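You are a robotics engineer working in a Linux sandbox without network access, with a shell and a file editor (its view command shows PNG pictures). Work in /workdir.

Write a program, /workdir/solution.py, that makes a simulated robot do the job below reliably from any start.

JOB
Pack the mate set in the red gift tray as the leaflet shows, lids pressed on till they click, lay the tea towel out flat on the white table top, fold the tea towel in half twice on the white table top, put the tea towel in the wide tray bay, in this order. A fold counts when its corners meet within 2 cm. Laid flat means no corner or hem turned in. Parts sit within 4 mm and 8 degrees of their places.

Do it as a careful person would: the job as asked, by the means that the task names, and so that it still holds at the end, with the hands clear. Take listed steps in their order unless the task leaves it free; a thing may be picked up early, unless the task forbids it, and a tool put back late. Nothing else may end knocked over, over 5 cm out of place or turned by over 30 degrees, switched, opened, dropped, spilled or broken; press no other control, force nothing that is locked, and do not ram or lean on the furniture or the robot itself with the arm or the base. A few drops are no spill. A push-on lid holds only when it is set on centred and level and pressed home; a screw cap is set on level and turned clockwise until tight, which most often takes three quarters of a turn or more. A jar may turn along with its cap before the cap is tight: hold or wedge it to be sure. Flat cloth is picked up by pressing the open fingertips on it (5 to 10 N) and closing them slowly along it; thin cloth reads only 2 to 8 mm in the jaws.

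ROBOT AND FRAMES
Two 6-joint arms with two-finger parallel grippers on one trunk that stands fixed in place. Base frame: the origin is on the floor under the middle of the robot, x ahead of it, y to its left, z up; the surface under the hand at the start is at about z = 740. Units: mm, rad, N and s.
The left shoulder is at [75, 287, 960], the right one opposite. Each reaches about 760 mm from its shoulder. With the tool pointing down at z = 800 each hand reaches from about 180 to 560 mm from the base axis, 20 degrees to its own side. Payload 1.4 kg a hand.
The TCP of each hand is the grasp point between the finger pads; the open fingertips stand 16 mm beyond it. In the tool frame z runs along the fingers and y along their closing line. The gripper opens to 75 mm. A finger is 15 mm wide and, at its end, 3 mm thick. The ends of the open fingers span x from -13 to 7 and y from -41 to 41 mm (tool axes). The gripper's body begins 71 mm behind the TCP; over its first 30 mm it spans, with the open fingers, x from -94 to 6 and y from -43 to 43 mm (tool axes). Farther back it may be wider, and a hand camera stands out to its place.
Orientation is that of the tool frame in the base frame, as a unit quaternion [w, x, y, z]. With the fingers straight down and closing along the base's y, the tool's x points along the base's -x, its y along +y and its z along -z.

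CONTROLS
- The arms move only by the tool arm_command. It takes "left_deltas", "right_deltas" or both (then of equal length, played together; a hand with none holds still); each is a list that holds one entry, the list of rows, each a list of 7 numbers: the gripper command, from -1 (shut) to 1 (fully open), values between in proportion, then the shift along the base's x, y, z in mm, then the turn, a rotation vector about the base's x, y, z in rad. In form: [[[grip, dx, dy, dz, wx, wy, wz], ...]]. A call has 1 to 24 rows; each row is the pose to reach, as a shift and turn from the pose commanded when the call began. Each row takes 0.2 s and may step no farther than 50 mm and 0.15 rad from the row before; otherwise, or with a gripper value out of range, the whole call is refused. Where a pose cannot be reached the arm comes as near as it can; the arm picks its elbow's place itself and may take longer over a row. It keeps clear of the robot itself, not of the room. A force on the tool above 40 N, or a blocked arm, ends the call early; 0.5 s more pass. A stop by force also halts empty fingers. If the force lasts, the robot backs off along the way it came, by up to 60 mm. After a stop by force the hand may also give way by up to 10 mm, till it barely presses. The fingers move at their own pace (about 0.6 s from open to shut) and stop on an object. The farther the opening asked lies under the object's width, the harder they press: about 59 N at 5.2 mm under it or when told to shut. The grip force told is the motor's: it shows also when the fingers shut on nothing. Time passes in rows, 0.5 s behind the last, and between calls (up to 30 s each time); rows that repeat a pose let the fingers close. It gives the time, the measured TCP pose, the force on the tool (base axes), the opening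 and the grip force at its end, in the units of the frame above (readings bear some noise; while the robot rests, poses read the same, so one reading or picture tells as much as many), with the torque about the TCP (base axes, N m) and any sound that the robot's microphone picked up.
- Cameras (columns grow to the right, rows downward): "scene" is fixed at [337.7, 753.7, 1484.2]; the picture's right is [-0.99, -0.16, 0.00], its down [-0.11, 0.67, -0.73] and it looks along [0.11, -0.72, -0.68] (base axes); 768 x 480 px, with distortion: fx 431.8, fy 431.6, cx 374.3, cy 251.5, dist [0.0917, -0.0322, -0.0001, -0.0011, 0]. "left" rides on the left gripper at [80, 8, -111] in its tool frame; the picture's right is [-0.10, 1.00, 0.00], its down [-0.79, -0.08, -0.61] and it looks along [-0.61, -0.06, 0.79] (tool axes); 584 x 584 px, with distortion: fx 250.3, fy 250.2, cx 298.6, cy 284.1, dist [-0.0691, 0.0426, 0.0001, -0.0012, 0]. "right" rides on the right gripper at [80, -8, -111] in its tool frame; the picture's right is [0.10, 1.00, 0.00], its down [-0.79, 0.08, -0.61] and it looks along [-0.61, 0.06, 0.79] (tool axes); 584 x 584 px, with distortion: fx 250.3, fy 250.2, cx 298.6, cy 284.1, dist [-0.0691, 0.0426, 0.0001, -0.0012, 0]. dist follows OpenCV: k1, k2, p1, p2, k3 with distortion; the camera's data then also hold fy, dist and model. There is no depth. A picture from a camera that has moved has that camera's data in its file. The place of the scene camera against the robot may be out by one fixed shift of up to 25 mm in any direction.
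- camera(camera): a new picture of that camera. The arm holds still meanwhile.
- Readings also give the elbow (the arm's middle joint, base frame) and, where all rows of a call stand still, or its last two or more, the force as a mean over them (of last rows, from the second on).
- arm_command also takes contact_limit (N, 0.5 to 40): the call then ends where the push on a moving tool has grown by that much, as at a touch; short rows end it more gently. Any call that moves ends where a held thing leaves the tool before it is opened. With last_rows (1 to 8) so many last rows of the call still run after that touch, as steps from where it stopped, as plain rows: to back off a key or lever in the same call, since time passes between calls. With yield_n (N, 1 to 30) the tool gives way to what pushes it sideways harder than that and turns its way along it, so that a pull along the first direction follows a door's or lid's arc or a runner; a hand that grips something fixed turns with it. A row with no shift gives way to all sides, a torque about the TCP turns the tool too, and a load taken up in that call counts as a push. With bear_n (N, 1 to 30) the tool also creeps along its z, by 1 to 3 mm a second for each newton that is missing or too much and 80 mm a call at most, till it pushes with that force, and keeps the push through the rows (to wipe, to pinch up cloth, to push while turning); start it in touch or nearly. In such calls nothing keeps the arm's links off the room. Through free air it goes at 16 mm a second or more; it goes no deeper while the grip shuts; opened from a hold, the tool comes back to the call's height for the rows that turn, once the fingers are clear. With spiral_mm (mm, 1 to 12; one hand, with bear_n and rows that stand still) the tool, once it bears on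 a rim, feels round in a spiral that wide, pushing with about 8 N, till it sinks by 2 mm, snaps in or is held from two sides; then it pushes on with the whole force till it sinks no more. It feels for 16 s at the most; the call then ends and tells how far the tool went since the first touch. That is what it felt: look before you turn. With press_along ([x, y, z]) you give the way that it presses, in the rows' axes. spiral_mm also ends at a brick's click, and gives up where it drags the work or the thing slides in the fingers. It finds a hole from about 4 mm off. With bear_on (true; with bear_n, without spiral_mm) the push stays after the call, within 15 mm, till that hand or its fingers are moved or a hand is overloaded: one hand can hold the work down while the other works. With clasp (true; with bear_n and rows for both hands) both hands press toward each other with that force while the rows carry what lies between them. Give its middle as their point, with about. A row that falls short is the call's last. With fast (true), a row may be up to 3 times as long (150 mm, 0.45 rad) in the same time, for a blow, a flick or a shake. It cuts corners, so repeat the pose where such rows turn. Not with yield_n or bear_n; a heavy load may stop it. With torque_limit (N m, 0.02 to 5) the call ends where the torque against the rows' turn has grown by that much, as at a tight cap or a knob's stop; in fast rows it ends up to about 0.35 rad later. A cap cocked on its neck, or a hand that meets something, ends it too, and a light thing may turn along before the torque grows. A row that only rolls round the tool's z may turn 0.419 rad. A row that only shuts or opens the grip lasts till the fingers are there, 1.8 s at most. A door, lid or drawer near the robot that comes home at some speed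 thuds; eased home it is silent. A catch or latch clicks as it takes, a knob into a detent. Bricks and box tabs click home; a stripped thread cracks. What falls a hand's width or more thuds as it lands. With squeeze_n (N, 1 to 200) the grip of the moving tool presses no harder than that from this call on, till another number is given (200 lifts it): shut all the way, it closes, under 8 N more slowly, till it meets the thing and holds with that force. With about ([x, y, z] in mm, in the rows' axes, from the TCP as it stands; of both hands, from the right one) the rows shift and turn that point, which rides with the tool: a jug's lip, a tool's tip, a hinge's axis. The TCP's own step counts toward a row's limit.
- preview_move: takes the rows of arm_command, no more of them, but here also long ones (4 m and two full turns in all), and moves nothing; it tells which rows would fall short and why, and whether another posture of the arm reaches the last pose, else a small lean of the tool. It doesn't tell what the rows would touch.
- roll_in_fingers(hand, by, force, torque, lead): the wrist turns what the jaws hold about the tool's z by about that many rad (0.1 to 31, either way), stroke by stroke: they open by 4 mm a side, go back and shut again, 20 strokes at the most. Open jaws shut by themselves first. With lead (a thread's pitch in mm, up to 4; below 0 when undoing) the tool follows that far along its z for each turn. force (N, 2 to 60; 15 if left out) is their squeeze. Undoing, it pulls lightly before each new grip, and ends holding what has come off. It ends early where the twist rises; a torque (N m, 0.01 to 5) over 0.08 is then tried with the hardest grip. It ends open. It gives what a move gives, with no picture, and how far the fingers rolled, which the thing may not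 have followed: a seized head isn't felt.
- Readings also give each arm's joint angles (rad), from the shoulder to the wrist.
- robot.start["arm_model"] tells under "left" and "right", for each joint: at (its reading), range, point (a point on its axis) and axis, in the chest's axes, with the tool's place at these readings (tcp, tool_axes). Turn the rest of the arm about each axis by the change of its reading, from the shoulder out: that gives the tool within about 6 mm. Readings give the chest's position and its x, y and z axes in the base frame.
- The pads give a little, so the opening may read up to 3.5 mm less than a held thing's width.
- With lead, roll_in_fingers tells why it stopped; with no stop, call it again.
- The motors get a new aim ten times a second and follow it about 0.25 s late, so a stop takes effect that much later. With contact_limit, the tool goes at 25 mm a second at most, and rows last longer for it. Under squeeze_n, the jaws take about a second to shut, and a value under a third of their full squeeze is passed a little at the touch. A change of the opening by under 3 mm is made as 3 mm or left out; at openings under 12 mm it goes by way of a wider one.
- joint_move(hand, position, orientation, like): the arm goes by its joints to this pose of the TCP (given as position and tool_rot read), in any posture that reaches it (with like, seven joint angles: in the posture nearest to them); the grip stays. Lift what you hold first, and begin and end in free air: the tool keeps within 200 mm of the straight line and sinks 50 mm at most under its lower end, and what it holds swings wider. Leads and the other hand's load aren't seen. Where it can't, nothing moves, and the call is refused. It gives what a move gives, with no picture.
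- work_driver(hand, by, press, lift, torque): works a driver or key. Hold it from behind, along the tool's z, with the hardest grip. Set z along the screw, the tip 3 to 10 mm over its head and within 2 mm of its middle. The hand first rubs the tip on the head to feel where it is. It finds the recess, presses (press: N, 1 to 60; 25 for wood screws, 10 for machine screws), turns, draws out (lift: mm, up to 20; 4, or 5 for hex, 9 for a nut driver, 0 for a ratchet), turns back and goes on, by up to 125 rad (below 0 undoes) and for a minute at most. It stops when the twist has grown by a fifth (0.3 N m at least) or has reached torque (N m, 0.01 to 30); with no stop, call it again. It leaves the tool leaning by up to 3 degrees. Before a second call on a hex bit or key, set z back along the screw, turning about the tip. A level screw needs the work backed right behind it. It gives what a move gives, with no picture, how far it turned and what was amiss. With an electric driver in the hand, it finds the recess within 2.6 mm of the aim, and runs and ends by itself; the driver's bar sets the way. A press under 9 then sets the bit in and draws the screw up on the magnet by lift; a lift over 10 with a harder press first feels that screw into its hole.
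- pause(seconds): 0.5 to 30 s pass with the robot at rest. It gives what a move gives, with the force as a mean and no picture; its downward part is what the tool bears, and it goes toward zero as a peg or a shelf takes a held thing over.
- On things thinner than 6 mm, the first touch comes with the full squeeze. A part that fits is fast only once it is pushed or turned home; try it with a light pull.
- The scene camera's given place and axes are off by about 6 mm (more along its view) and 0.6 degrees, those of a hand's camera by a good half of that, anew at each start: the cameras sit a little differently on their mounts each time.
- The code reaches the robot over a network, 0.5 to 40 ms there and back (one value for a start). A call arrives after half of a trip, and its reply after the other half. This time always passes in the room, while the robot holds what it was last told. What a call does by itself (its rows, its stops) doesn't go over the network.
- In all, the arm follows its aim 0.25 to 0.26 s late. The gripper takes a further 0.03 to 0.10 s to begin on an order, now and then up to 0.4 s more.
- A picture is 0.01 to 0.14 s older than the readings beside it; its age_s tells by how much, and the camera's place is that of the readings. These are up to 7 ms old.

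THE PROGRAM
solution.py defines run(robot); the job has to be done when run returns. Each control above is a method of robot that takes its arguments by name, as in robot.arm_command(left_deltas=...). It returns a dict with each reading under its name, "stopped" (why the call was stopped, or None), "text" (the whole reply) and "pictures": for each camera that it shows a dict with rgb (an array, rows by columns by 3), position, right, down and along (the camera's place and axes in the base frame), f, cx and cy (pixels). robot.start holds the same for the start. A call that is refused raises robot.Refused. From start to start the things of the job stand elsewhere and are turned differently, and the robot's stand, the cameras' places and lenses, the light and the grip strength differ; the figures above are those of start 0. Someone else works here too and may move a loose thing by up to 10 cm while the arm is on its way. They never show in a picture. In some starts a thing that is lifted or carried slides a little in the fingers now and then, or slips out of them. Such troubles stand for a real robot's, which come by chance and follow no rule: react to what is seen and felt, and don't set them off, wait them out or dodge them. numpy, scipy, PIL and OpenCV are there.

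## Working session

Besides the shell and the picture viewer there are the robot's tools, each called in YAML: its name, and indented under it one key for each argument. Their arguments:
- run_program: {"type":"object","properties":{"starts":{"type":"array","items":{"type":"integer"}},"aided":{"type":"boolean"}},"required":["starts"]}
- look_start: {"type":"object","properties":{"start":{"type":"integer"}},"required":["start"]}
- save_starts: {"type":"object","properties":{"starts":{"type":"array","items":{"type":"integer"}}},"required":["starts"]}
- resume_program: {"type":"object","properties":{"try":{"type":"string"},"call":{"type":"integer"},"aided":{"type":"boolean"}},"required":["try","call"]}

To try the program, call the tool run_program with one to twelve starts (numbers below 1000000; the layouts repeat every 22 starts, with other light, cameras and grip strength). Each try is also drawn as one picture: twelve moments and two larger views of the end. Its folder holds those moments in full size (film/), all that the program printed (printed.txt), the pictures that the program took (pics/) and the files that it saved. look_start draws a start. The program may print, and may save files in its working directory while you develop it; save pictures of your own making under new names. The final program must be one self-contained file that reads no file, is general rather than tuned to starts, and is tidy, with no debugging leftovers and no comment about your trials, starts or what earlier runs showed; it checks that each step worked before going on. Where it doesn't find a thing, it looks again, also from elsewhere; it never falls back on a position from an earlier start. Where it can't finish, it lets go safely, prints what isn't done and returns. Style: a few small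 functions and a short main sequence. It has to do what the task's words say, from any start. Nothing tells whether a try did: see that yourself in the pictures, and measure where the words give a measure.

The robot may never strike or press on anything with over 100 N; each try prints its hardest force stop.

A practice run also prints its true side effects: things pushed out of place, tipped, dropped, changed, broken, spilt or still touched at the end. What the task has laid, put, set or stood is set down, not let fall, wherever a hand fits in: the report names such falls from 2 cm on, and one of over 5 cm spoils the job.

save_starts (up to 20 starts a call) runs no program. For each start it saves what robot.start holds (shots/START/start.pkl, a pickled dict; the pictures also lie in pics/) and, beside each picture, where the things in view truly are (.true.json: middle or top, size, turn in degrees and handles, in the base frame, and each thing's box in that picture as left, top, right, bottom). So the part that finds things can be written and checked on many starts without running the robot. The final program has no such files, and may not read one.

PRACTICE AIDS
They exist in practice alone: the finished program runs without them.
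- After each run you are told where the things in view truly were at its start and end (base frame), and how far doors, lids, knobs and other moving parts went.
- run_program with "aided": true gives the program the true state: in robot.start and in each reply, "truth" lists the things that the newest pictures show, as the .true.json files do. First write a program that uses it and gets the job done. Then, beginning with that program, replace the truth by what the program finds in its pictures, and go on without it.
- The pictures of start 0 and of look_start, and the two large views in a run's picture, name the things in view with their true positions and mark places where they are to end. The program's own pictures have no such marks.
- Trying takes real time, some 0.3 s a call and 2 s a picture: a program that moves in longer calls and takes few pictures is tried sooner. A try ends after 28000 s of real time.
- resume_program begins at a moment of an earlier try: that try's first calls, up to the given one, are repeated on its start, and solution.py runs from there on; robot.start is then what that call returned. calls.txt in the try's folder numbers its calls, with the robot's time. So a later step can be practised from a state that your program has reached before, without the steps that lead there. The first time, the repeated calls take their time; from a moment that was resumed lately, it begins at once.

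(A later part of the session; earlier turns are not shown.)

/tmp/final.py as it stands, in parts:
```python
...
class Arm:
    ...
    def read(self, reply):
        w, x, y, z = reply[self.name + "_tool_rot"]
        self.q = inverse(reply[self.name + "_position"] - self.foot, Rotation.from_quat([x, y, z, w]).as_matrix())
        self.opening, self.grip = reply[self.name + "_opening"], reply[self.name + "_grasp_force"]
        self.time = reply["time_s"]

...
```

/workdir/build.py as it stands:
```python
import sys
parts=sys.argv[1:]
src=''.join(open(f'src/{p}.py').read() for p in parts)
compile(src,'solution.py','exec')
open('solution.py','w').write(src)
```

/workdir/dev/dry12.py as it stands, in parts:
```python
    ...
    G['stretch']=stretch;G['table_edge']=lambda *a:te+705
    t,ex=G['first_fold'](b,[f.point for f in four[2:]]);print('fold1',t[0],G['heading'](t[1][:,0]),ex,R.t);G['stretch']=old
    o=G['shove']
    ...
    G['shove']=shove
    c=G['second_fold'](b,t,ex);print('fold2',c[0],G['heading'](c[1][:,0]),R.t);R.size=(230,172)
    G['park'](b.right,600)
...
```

```bash
cd /workdir; python3 - <<'E'
s=open('dev/dry12.py').read()
s=s.replace("[f.point for f in four[2:]])","[f.point for f in four[2:]],99)").replace("G['second_fold'](b,t,ex)","G['second_fold'](b,t,ex,99)")
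open('dev/dry12.py','w').write(s)
E
python3 final.py 1450 /tmp/x.py; python3 build.py core vision tray parts pack towel hands fold main debug x37; cd dev; timeout 200 python3 dry12.py 2>&1 | tail -60; cat ../src/hands.py
```

```text
undefined set()
unused {'__init__', 'run', '_'}
unused attrs set()
1900 lines; longest [144, 145, 145, 147, 149, 152, 154, 159]
     [ 330. -118.  841.] [   0.    0. -100.] [-62.  55.  56.  69.   0. 103.] base 59 low 85 rim 56
     [ 333.7 -189.   854. ] [ 10.  -18.2 -97.8] [-65.  59.  47.  62.   1. 104.] base 60 low 91 rim 59
     [ 334.  -251.   843.5] [ 17.7 -36.6 -91.4] [-68.  63.  46.  47.   2. 105.] base 52 low 74 rim 54
     [ 332.8 -312.7  815.8] [ 25.  -57.7 -77.7] [-70.  69.  50.  23.   2. 105.] base 48 low 41 rim 57
     [ 332.2 -303.7  825.6] [ 24.9 -58.4 -77.3] [-70.  64.  56.  20.   2. 105.] base 47 low 50 rim 56
     [ 332.2 -273.7  870.6] [ 24.9 -58.4 -77.3] [-69.  53.  68.  20.   1. 106.] base 47 low 95 rim 83
     [ 325.4 -126.7  963.7] [ 16.6 -26.1 -95.1] [-62.  48.  40.  74.   1.  39.] base 123 low 200 rim 174
     [330. 500. 990.] [  8.4   2.2 -99.6] [35. 19. 79. 77. -2. 20.] base 155 low 234 rim 671
rim [ 330. -153.  742.] -90.0 bay [ 360.  -301.5  745. ] 228.30000000000004
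  shove [ 325.8 -152.7  742. ] -> [ 464.4 -310.6  742. ] -180
247.20000000000005
spread [array([208. , -59.5, 744. ]), array([207.5, 399.3, 744. ]), array([552. , -59.2, 744. ]), array([552.6, 399.5, 744. ])] 260.8000000000001
fold1 [342.7 403.4 742. ] -90.00616662783938 0.0 346.49999999999983
  shove [342.8 403.2 742. ] -> [306.8 551.2 742. ] -86
  shove [306.7 551.3 742. ] -> [308.3 534.3 742. ] -86
  shove [308.3 534.3 742. ] -> [309.4 557.  742. ] -86
  shove [309.4 557.  742. ] -> [312.7 535.9 742. ] -86
fold2 [346.6  76.8 742. ] 94.20087913228633 434.20000000000005
  shove [346.6  76.8 742. ] -> [347.4 326.8 742. ] 90
tilt 10 tips [343.3 529.2 751.6]
     [368.9 537.7 781.2] [  8.  -43.  -89.9] [ 42.  57.  69.  68. -22.  49.] base 129 low 11 rim 675
     [428.3 522.4 789.9] [ -4.1 -21.2 -97.6] [30. 59. 61. 69. -9. 57.] base 187 low 27 rim 622
     [481.3 481.2 794. ] [   0.    0. -100.] [18. 54. 69. 57.  0. 70.] base 237 low 38 rim 552
     [519.3 414.2 794. ] [   0.    0. -100.] [ 9. 54. 68. 58.  0. 87.] base 287 low 38 rim 493
     [525.3 339.2 794. ] [   0.    0. -100.] [ -0.  50.  76.  54.   0. 103.] base 273 low 38 rim 419
     [501.3 264.2 794. ] [   0.    0. -100.] [-10.  45.  86.  50.   0. 102.] base 240 low 38 rim 341
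     [453.3 169.2 794. ] [   0.    0. -100.] [-24.  39.  96.  45.   0. 102.] base 183 low 38 rim 247
     [315. -28. 806.] [   0.    0. -100.] [-58.  38.  94.  47.   0. 102.] base 42 low 50 rim 104
     [ 315. -118.  841.] [   0.    0. -100.] [-64.  52.  61.  67.   0. 103.] base 45 low 85 rim 56
     [ 317.8 -190.1  854. ] [  7.2 -13.9 -98.8] [-67.  62.  42.  68.   1. 104.] base 47 low 93 rim 61
     [ 319.2 -251.1  843.5] [ 16.9 -37.  -91.4] [-69.  61.  51.  45.   2. 105.] base 39 low 74 rim 54
     [ 318.3 -313.4  816.2] [ 22.3 -54.4 -80.9] [-71.  70.  46.  29.   2. 105.] base 36 low 42 rim 60
     [ 321.9 -304.2  849.5] [ 22.2 -56.3 -79.6] [-71.  63.  52.  28.   1. 105.] base 40 low 75 rim 78
     [ 321.9 -274.2  894.5] [ 22.2 -56.3 -79.6] [-69.  52.  63.  28.   1. 106.] base 45 low 120 rim 107
     [ 314.3 -125.8  987.3] [ 18.7 -30.6 -93.4] [-63.  43.  45.  71.   1.  38.] base 125 low 223 rim 196
     [330. 500. 990.] [  8.4   2.2 -99.6] [35. 19. 79. 77. -2. 20.] base 155 low 234 rim 671
rim [ 315. -153.  742.] -90.0 bay [ 310.  -301.5  745. ] 486.8000000000001
  shove [ 310.7 -152.6  742. ] -> [ 408.2 -310.4  742. ] -180
505.9000000000002
spread [array([207.9, -17.6, 744. ]), array([207.8, 441.6, 744. ]), array([551.8, -17.4, 744. ]), array([551.5, 441.5, 744. ])] 519.5000000000002
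fold1 [342.7 503.3 742. ] -90.01343102201892 0.0 605.1999999999996
  shove [342.7 503.2 742. ] -> [305.5 650.8 742. ] -86
  shove [305.4 650.8 742. ] -> [310.1 637.7 742. ] -86
  shove [310.1 637.8 742. ] -> [306.7 657.  742. ] -86
  shove [306.6 656.9 742. ] -> [311.3 637.7 742. ] -86
fold2 [345.2 178.7 742. ] 94.18085214945373 688.7999999999995
  shove [345.2 178.7 742. ] -> [344.1 411.5 742. ] 90
  shove [344.1 411.4 742. ] -> [343.8 440.6 742. ] 90
  shove [343.8 440.6 742. ] -> [343.3 415.3 742. ] 90
  shove [343.3 415.3 742. ] -> [342.7 440.6 742. ] 90
  shove [342.6 440.6 742. ] -> [342.1 415.3 742. ] 90
  shove [342.1 415.3 742. ] -> [341.5 440.6 742. ] 90
  shove [341.6 440.6 742. ] -> [341.1 415.3 742. ] 90
  shove [341.1 415.3 742. ] -> [340.6 440.6 742. ] 90
Traceback (most recent call last):
  File "/workdir/dev/dry12.py", line 22, in <module>
    h=G['take_packet'](b,c);print('tilt',h,'tips',G['tips'](b.left))
  File "solution.py", line 1880, in take_packet
    raise Trouble("the folded towel's crease could not be gripped")
Trouble: the folded towel's crease could not be gripped


# ---------------------------------------------------------------- handling cloth

CORNER_GRIP = np.array([29.0, 12.0, 0.0])


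def yaw_of(frame):
    return wrap(heading(frame[:, 1]) - 90)


def pinch_pose(arm, point, yaw, leeway=10):
    """The point, or else the nearest that can be reached, with a steep frame near this yaw that has level fingertips."""
    best = np.clip((point[0] - 480) / 4, 0, 16) * np.cos(np.radians(yaw))
    options = sorted(product(range(-leeway, leeway + 1, 10), range(-36, 61, 4)), key=lambda pair: abs(pair[0]) + abs(pair[1] - best))
    for shift in range(0, 80, 8):
        spot = np.maximum(point + shift * unit(at([390, point[1]], point[2]) - point), [205, -1000, 0])
        for swing, tilt in options:
            poses = [tip_at(at(spot, TABLE + z), facing(yaw + swing, tilt)) for z in (0, 60)]
            if all(arm.reaches(*pose, 0.04) and off_base(pose) > 0 for pose in poses):
                return spot, poses[0][1]
    raise Trouble(f"the {arm.name} hand cannot reach the towel")


def reachable(arm, point, frame):
    """The hand's pose with its fingertips at a point; it leans away from the frame only as reach demands."""
    return tip_at(point, arm.leaned(*tip_at(point, frame)))


def sweep(paths, frames, step=30.0, within=12.0):
    """Takes the fingertips of one or both hands along these points."""
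    travel({arm: [reachable(arm, np.maximum(point, [195, -1000, 0]), frames[arm]) for point in points]
            for arm, points in paths.items()}, step, within)


def towel_view(bench, arm, point, frame):
    """A picture from this pose of the open hand, without the packed half of the tray."""
    arm.gap = 75
    move(arm, point, arm.leaned(point, frame), step=45, within=25)
    view = View(arm)
    view.hide(placed(bench.tray, [(x, y, z) for x in (-150, 150) for y in (-212, -40) for z in (0, 100)]))
    return view


def look_down(bench, arm, point, frame, height):
    """A close picture of a place on the table, from a hand that stands much as it will when it grips there."""
    return towel_view(bench, arm, np.clip(at(point, CLOTH) - frame @ [35, 0, height], [205, -1000, 0], [500, 1000, 1200]), frame)


def hover(spots, heights):
    return {arm: [tip_at(at(point, TABLE + z), frame) for z in heights] for arm, (point, frame) in spots.items()}


def has_cloth(*arms):
    return all(arm.gap < 9 and 0.7 < arm.opening < 22 and arm.grip > 1.5 for arm in arms)


def close_on(spots, push=7):
    """Closes the fingertips along the cloth that they press on, and lifts a little. Tells whether they hold it."""
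    def rows(heights):
        return {arm: [tip_at(at(point, floor[arm] + z), frame) for z in heights] for arm, (point, frame) in spots.items()}

    floor, start = {arm: tips(arm)[2] for arm in spots}, max(arm.gap for arm in spots)
    say('floor', [round(float(z - TABLE), 1) for z in floor.values()])  #D
    for _ in range(8):
        gap = np.clip(max(arm.opening for arm in spots) - 4, 0, start)
        gaps = np.r_[np.linspace(gap, 0, 3 + int(gap / 5)), 0, 0, 0, 0]
        if not play(rows(0 * gaps), {arm: np.where(gaps > 12, gaps, 0) for arm in spots}, push)["stopped"]:
            break
    play(rows([0, 0, 6, 12, 12]), pushes=[3, 0, 0, 0, 0])
    say('held', [(arm.opening, arm.grip) for arm in spots])  #D
    return has_cloth(*spots)


def pinch(arm, spot, gap, push):
    """Comes down on a spot, a point and a frame, with the fingers this far open, and pinches the cloth."""
    arm.gap = gap
    travel(hover({arm: spot}, [110, 25]), 40, 4)
    play(hover({arm: spot}, [16, 8, 3, 2, 2, 2]), pushes=[0, 0, 0, 2, 4, 5])
    return close_on({arm: spot}, push)


def pinch_corner(arm, corner, gap):
    """Pinches a corner. The fingers come from within and open there, so that they first lay over what stands up."""
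    def rows(way):
        return {arm: [tip_at(at(point + corner[1] @ [x, y, 0], TABLE + z), frame) for x, y, z in way]}

    point, frame = pinch_pose(arm, placed(corner, CORNER_GRIP), heading(-corner[1][:, 0] * arm.side) - 90, 90)
    say('take_end', arm.name, True, point, 0, round(yaw_of(frame)), gap)  #D
    arm.gap = 13
    travel(rows([(22, 55, 75), (22, 52, 20)]), 40, 5)
    way = [(21, 38, 16), (20, 24, 14), (18, 10, 13), (16, 0, 12), (11, 0, 12), (5, 0, 12), *[(0, 0, z) for z in (12, 12, 7, 3, 2, 2, 2)]]
    play(rows(way), {arm: [13] * 4 + [22, 32] + [gap] * 7}, [0] * 10 + [2, 4, 5])
    return close_on({arm: (point, frame)})


def raise_hands(arms):
    """Draws the hands up from the table, round the robot's base plate."""
    sweep({arm: [np.maximum(tips(arm) + z * UP, [x, -1000, 0]) for x, z in ((215, 35), (262, 70), (280, 130))] for arm in arms},
          {arm: arm.frame for arm in arms}, 25, 40)


def release(bench, *arms):
    """Lays what the hands hold on the free part of the table, opens them and draws them up out of the cloth."""
    if high := [arm for arm in arms if arm.gap < 9 and tips(arm)[2] > TABLE + 45]:
        places = {arm: np.clip(tips(arm), [0, bench.tray_edge + 45, TABLE + 90], [500, bench.tray_edge + 600, 2000]) for arm in high}
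        sweep({arm: [place, at(place, TABLE + 20)] for arm, place in places.items()}, {arm: facing(yaw_of(arm.frame)) for arm in high})
    if low := [arm for arm in arms if tips(arm)[2] < TABLE + 110]:
        fingers({arm: max(50, arm.gap) for arm in low})
        raise_hands(low)


def smooth_out(outward, start=12, end=56):
    """Opens the fingers along the cloth, each hand in its direction: the inner finger stays and the outer one draws the cloth flat."""
    spots = {arm: (tips(arm) - arm.gap / 2 * outward[arm] * (arm.gap > 9), arm.frame) for arm in outward}
    play(hover({arm: (tips(arm), arm.frame) for arm in outward}, (5, 2, 2, 2)), pushes=[0, 1, 2, 2])
    gaps = np.linspace(start, end, 6)
    play({arm: [tip_at(at(point + outward[arm] * gap / 2, tips(arm)[2]), frame) for gap in gaps] for arm, (point, frame) in spots.items()},
         {arm: gaps for arm in outward}, 2)
    ease(*outward)
    return spots


def stroke(spots, outward):
    """Lifts the fingers, sets the inner one on its spot again and smooths the cloth farther outward."""
    travel(hover({arm: (tips(arm), arm.frame) for arm in spots}, [38]), 20, 20)
    for arm in spots:
        arm.gap = 24
    travel(hover({arm: (point + 12 * outward[arm], frame) for arm, (point, frame) in spots.items()}, (38, 38, 30)), 25, 3)
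    smooth_out(outward, 24, 66)


def sideways(arms):
    return {arm: unit(at(arm.frame[:, 1], 0)) * arm.side for arm in arms}


def sweep_open(arm, corner, insets, height=9):
    """Sweeps a corner that is turned in open along its diagonal, and smooths it outward from each of these insets."""
    outward = -unit(corner[1] @ [1, 1, 0])
    for inset in insets:
        spots = [pinch_pose(arm, corner[0] - outward * back, wrap(heading(outward) - 90, 180), 20) for back in (inset + 45, inset)]
        arm.gap = 13
        travel({arm: [tip_at(at(spots[k][0], TABLE + z), spots[1][1]) for k, z in ((0, 70), (0, height + 3), (1, height))]}, 22, 6)
        smooth_out({arm: unit(at(arm.frame[:, 1], 0)) * np.sign(arm.frame[:, 1] @ outward)}, 13, 72)
        move(arm, arm.point + 45 * UP, step=20, within=30)
    raise_hands([arm])


# ---------------------------------------------------------------- taking hold of the towel

HANG_WAY = (0, 480), (0, 600), (0, 600), (0, 600), (110, 575), (150, 470), (200, 400), (270, 330), (350, 260), (430, 200), (430, 200)


def take_corner(bench, arm, end, outward):
    """Pinches the corner, or else the end of the stripe, at one end of a long edge. Returns the yaw for holding it, or None."""
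    for attempt in range(3):
        view = look_down(bench, arm, end - 25 * outward, pinch_pose(arm, end - 15 * outward, 0, 90)[1], 140)
        corner = corner_near(corners_in(view), end, 60)
        if not corner or corner.frame[:, 0] @ outward > -0.2 or corner.openness == TURNED:
            break
        if pinch_corner(arm, joined(corner, (np.array([2, 5, 0]) * attempt, np.eye(3))), 44 + 5 * attempt):
            return wrap(yaw_of(arm.frame) - heading(-corner.frame[:, 0] * arm.side) + 90)
        release(bench, arm)
    return take_stripe(bench, arm, end, unit(outward * [2.5, 1, 0]), reach=90)


def find_stripe_end(bench, arm, near, outward, yaw, reach):
    """The end of a stripe, at its height as two pictures tell it, and the direction along it; or None."""
    rays, heights = [], CLOTH + np.arange(0, 50, 2.0)[:, None]
    for _ in range(4):
        view = look_down(bench, arm, near + 15 * outward + 60 * len(rays) * np.cross(outward, UP), facing(yaw), 140)
        if not (found := stripe_end(view, near, outward, reach)):
            return None
        if length((found[0] - near)[:2]) < 40:
            rays.append(view.ground(view.project(found[0]), heights))
        near = found[0]
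        if len(rays) == 2:
            near = rays[0][length(rays[0] - rays[1]).argmin()]
            break
    say('stripe_end', near, found[1], len(rays))  #D
    return near, found[1]


def take_stripe(bench, arm, near, outward, yaw=0, inset=13, aside=4, gap=42, push=7, reach=200):
    """Pinches the hem at the end of a stripe. Returns the yaw for holding it, or None."""
    for attempt in range(4):
        if found := find_stripe_end(bench, arm, near, outward, yaw, reach):
            near, inward = found
            aligned = heading(inward * (-1 if outward[0] > 0.5 else 1))
            point = near + (inset + 6 * attempt - 0.3 * (near[2] - CLOTH)) * inward + (aside + 6 * attempt) * toward(aligned - 90 * arm.side)
            spot = pinch_pose(arm, at(np.maximum(point, [0, bench.tray_edge + 40, 0]), CLOTH), aligned, 90)
            say('take_end', arm.name, False, spot[0], 0, round(yaw_of(spot[1])), gap)  #D
            if pinch(arm, spot, gap, push):
                return float(np.clip(wrap(yaw_of(arm.frame) - aligned), -60, 60))
            release(bench, arm)
    return None


def trailing_end(bench, arm, point, outward):
    """The green point that lies farthest out in a direction, as seen from above a place; or None."""
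    TAG[0] = 'T drag'  #D
    green = green_points(look_down(bench, arm, point, facing(0), 220))
    TAG[0] = 'T end'  #D
    green = green[green[:, 1] > bench.tray_edge + 10]
    return green[(green @ outward).argmax()] if len(green) else None


def take_heap(bench, green):
    """Draws a heap open by the end of its top stripe and takes the two corners that this lays bare. Returns the yaws for holding it."""
    left, right, y = bench.left, bench.right, bench.right_edge + 45
    near = min(green[list(np.unravel_index(cdist(green, green).argmax(), (len(green),) * 2))], key=lambda end: end[0])
    frames = {left: facing(0), right: facing(10, 10)}
    if take_stripe(bench, right, green.mean(0) + [20, -80, 0], toward(-80), yaw=70, inset=30, aside=0, gap=48, push=10) is None:
        return {right: None}
    start = tips(right)
    sweep({right: [start + [0, -20, 25], at(start + [10, -70, 0], TABLE + 150), [380, near[1] - 190, TABLE + 230],
                   [390, near[1] - 270, TABLE + 150], [390, near[1] - 320, TABLE + 70]]}, frames)
    end = trailing_end(bench, left, near + [30, -60, 0], toward(135))
    if end is None or end[1] < max(tips(right)[1] + 230, bench.tray_edge + 60):
        park(left)
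        sweep({right: [at(tips(right), TABLE + 260), [340, y + 230, TABLE + 260], [320, y + 90, TABLE + 100], [300, y, TABLE + 20]]}, frames)
        release(bench, right)
        park(right)
        end = trailing_end(bench, left, [290, y + 150, 0], toward(135))
    if end is None or take_stripe(bench, left, end, toward(190)) is None:
        return {right: None}
    raise_hands([left, right])
    if has_cloth(right):
        sweep({right: [[380, y, TABLE + 150], [355, y, TABLE + 60], [345, y, TABLE + 20]],
               left: [[370, y + 330, TABLE + 170], *[[345, y + 350, TABLE + 170]] * 2]}, frames)
        release(bench, right)
    sweep({left: [[335, y + 440, TABLE + 120]]}, frames)
    end = trailing_end(bench, right, [330, y + 50, 0], toward(205))
    return {left: 0, right: None if end is None else take_stripe(bench, right, end, toward(185))}


def hand_over(bench, holder, taker):
    """Lets the towel hang free from one hand and draws it down to that hand's side. The other pinches the corner that hung lowest."""
    y, outward = bench.tray_edge + 210 - 120 * holder.side, toward(90 * taker.side)
    park(taker)
    raise_hands([holder])
    points = [at(tips(holder), TABLE + 380), *(np.array([320, y + holder.side * out, TABLE + z]) for out, z in HANG_WAY)]
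    poses = [reachable(holder, point, facing(holder.bearing(point), (point[2] - TABLE) / 6)) for point in points]
    travel({holder: poses[:5]}, 30, 40)
    play({holder: poses[5:]}, fast=True)
    scene('drawn')  #D
    end = trailing_end(bench, taker, [320, y + 60 * holder.side, 0], outward) if has_cloth(holder) else None
    return None if end is None else take_stripe(bench, taker, end, outward, reach=80)


def take_diagonal(bench, corners, green):
    """Takes the towel, however it lies, by two opposite corners. Returns the yaws for holding it."""
    left, right, yaw = bench.left, bench.right, None
    within = [corner for corner in corners if length(corner.point - right.foot) < 600 and corner.point[1] > bench.tray_edge + 30]
    if green[:, 1].max() < bench.tray_edge + 70:
        point = green[length(green - placed(bench.tray, BAY + [100, 55, 0])).argmin()]
        yaw = 0 if pinch(right, pinch_pose(right, point, 0), 50, 10) else None
    elif not within or (yaw := take_corner(bench, right, within[0].point, -within[0].frame[:, 0])) is None:
        park(right)
        if take_stripe(bench, left, green[green[:, 1].argmax()], toward(90), reach=120) is not None:
            yaw = hand_over(bench, left, right)
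            release(bench, left)
    return {right: yaw, left: None if yaw is None or hand_over(bench, right, left) is None else 0}


def take_edge(bench, ends):
    """Takes the towel by the right and the left end of an edge, each a point and a way outward. Returns the yaws for holding it."""
    left, right = bench.left, bench.right
    park(left)
    if (yaw := take_corner(bench, right, *ends[0])) is None:
        return {right: None}
    offset = at(tips(right) - ends[1][0], 0)
    if offset[1] > -250:  # the right hand makes room for the left
        x = ends[1][0][0] + np.sign(offset[0]) * min(abs(offset[0]), np.sqrt(max(offset @ offset - 290 ** 2, 0)))
        raise_hands([right])
        sweep({right: [[np.clip(x, 290, 480), ends[1][0][1] - 290, TABLE + 90]]}, {right: right.frame})
    return {right: yaw, left: take_corner(bench, left, *ends[1])}


def take_free_corner(bench):
    """The towel lies doubled along its diagonal. The left hand changes over to the right hand's neighbour along the long edge."""
    release(bench, bench.left)
    end = trailing_end(bench, bench.left, [430, tips(bench.right)[1] + 340, 0], toward(38))
    return None if end is None else take_corner(bench, bench.left, end, toward(15))


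# ---------------------------------------------------------------- laying the towel out

DIAGONAL = 440.0  # hands that can draw farther apart than this hold opposite corners
LANDING = (326, 350), (232, 318), (218, 215), (180, 170), (128, 143), (86, 105), (55, 85), (35, 58), (20, 40), (5, 21), (0, 10)


def stretch(bench, frames, start):
    """Draws the raised hands apart until the towel is taut. Returns the y of each hand, or None after a slip."""
    left, right = bench.left, bench.right
    span = length(tips(left) - tips(right))
    for count, wanted in enumerate(np.arange(np.clip(span - 25, 240, 560), 580, 20)):
        sweep({right: [[400, start, 960]], left: [[400, start + wanted, 960]]}, frames, within=40)
        before, span = span, tips(left)[1] - tips(right)[1]
        say('stretch', round(wanted), round(span))  #D
        if not has_cloth(left, right):
            return None
        if wanted - span > 9 and (wanted - span < 40 or count and span < before + 12):
            break
    return {right: start, left: start + span - 6}


def lay_out(bench, yaws, edge):
    """Lets the towel hang from both hands and lays it down so quickly that its hem trails as it lands.

    The held edge ends as the near or the far one; a diagonal always as the near one. Returns the hands' span, or 0 after a slip."""
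    def points(way):
        return {arm: [np.array([x, y, TABLE + z]) for x, z in way] for arm, y in sides.items()}

    frames = {arm: facing(yaw, 16 * (edge == "far") * np.cos(np.radians(yaw))) for arm, yaw in yaws.items()}
    raise_hands(frames)
    if not (sides := stretch(bench, frames, bench.right_edge + 45)):
        return 0
    span = sides[bench.left] - sides[bench.right]
    way = [(537 - distance if edge == "far" and span < DIAGONAL else 218 + distance, height * (1 if span < DIAGONAL else 0.8)) for distance, height in LANDING]
    sweep(points([(380, 375), (way[0][0], 375), *[way[0]] * 4]), frames, 20)
    play({arm: [reachable(arm, point, frames[arm]) for point in path] for arm, path in points(way[1:-2]).items()}, fast=True)
    sweep(points(way[-2:]), {arm: pinch_pose(arm, at([way[-1][0], sides[arm]], CLOTH), yaw)[1] for arm, yaw in yaws.items()}, 25)
    say('RESULT lay', edge, round(span)); scene('lay ' + edge)  #D
    if span < DIAGONAL and all(abs(yaw) < 35 for yaw in yaws.values()):
        smooth_out(sideways(frames))
    return span


def overview(bench):
    """The corners and the green points of the towel, from four pictures of the left hand."""
    park(bench.right)
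    seen, green, corners = [], [], []
    for x, y in ((280, 400), (390, 400), (370, 110), (270, 90)):
        view = towel_view(bench, bench.left, np.array([x, bench.right_edge + y, 1020]), facing(0, 6))
        seen += [(length(corner.point - view.eye[0]), corner) for corner in corners_in(view)]
        green.append(green_points(view))
    for _, corner in sorted(seen, key=lambda entry: entry[0]):
        corners += [] if corner_near(corners, corner.point, 40) else [corner]
    say('corners', [(c.point[:2].round(), 'TEO'[c.openness]) for c in corners])  #D
    if sum(map(len, green)) < 30:
        raise Trouble("the towel is not to be seen")
    return corners, np.vstack(green)


def look_closer(bench, place):
    """The corner at this pose as a close picture shows it, or None."""
    arm, other = (bench.left, bench.right)[::1 if place[1][1, 0] < 0 else -1]
    park(other)
    inside = placed(place, [30, 20, 0])
    TAG[0] = 'T closer'  #D
    return corner_near(corners_in(look_down(bench, arm, inside, pinch_pose(arm, inside, 0, 90)[1], 170)), place[0], 40)


def flat_corners(bench, corners):
    """Near right, near left, far right and far left corner, if they lie as those of a flat towel; else None."""
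    for first in corners:
        places = [joined(first, (at(TOWEL * [x, y], 0), about(1, x * np.pi) @ about(0, y * np.pi))) for y in (0, 1) for x in (0, 1)]
        four = [corner_near(corners, point, 70) for point, _ in places]
        if four.count(None) < 2 and abs(first.frame[1, 0]) > 0.95:
            four = [corner or look_closer(bench, place) for corner, place in zip(four, places)]
            say('RESULT four', [c and 'TEO'[c.openness] for c in four], all(four) and pdist([c.point for c in four]) - pdist([p for p, _ in places]))  #D
            if all(four) and np.abs(pdist([corner.point for corner in four]) - pdist([point for point, _ in places])).max() < 21:
                return sorted(four, key=lambda corner: (corner.frame[0, 1] < 0, corner.frame[1, 0] < 0))
            break
    return None


def edge_ends(corners, green, edge):
    """The right and the left end of the near or the far edge, each with its outward direction."""
    outwards = [toward(side * (45 if edge == "far" else 135)) for side in (-1, 1)]
    points = np.vstack([green, *(corner.point for corner in corners)])
    return [(points[(points @ outward).argmax()], outward) for outward in outwards]


def promise(corners, green, edge, laid):
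    """How good an edge is to take the towel by: best with open corners, and not the one that was laid last."""
    (right, _), (left, _) = edge_ends(corners, green, edge)
    marks = [corner.openness if (corner := corner_near(corners, end, 55)) else EARED for end in (right, left)]
    return min(marks) - 1.2 * (laid[-1:] == [edge]) - laid[-2:].count(edge) / 2 - 9 * (left[1] - right[1] < 330)


def spread(bench, heaped):
    """Lifts and lays the towel until it lies flat. Returns its corners."""
    laid, missed = [], False
    while True:
        TAG[0] = 'T overview'  #D
        corners, green = overview(bench)
        say('STATE', len(laid), corners_truth(), laid)  #D
        four = flat_corners(bench, corners)
        if four and min(corner.openness for corner in four) >= (EARED if len(laid) > 10 or bench.late else OPEN):
            say('FLAT', len(laid), corners_truth())  #D
            return four
        if bench.late:
            raise Trouble("the towel does not lie flat")
        TAG[0] = 'T end'  #D
        edge = max(("far", "near"), key=lambda edge: promise(corners, green, edge, laid))
        say('RESULT plan', edge, promise(corners, green, edge, laid), bool(four))  #D
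        afresh = missed or len(laid) % 7 == 6 or len(laid) % 7 == 3 and len(corners) < 2
        if promise(corners, green, edge, laid) > -5 and not afresh:
            yaws = take_edge(bench, edge_ends(corners, green, edge))
            missed = None in yaws.values()
        else:
            park(bench.left)
            edge, missed = "near", False
            yaws = take_heap(bench, green) if heaped and not laid else take_diagonal(bench, corners, green)
        laid.append(edge)
        if None not in yaws.values() and lay_out(bench, yaws, edge) > DIAGONAL:
            laid[-1], yaws[bench.left] = "near", take_free_corner(bench)
            if None not in yaws.values():
                lay_out(bench, yaws, "near")
        release(bench, bench.right, bench.left)
```

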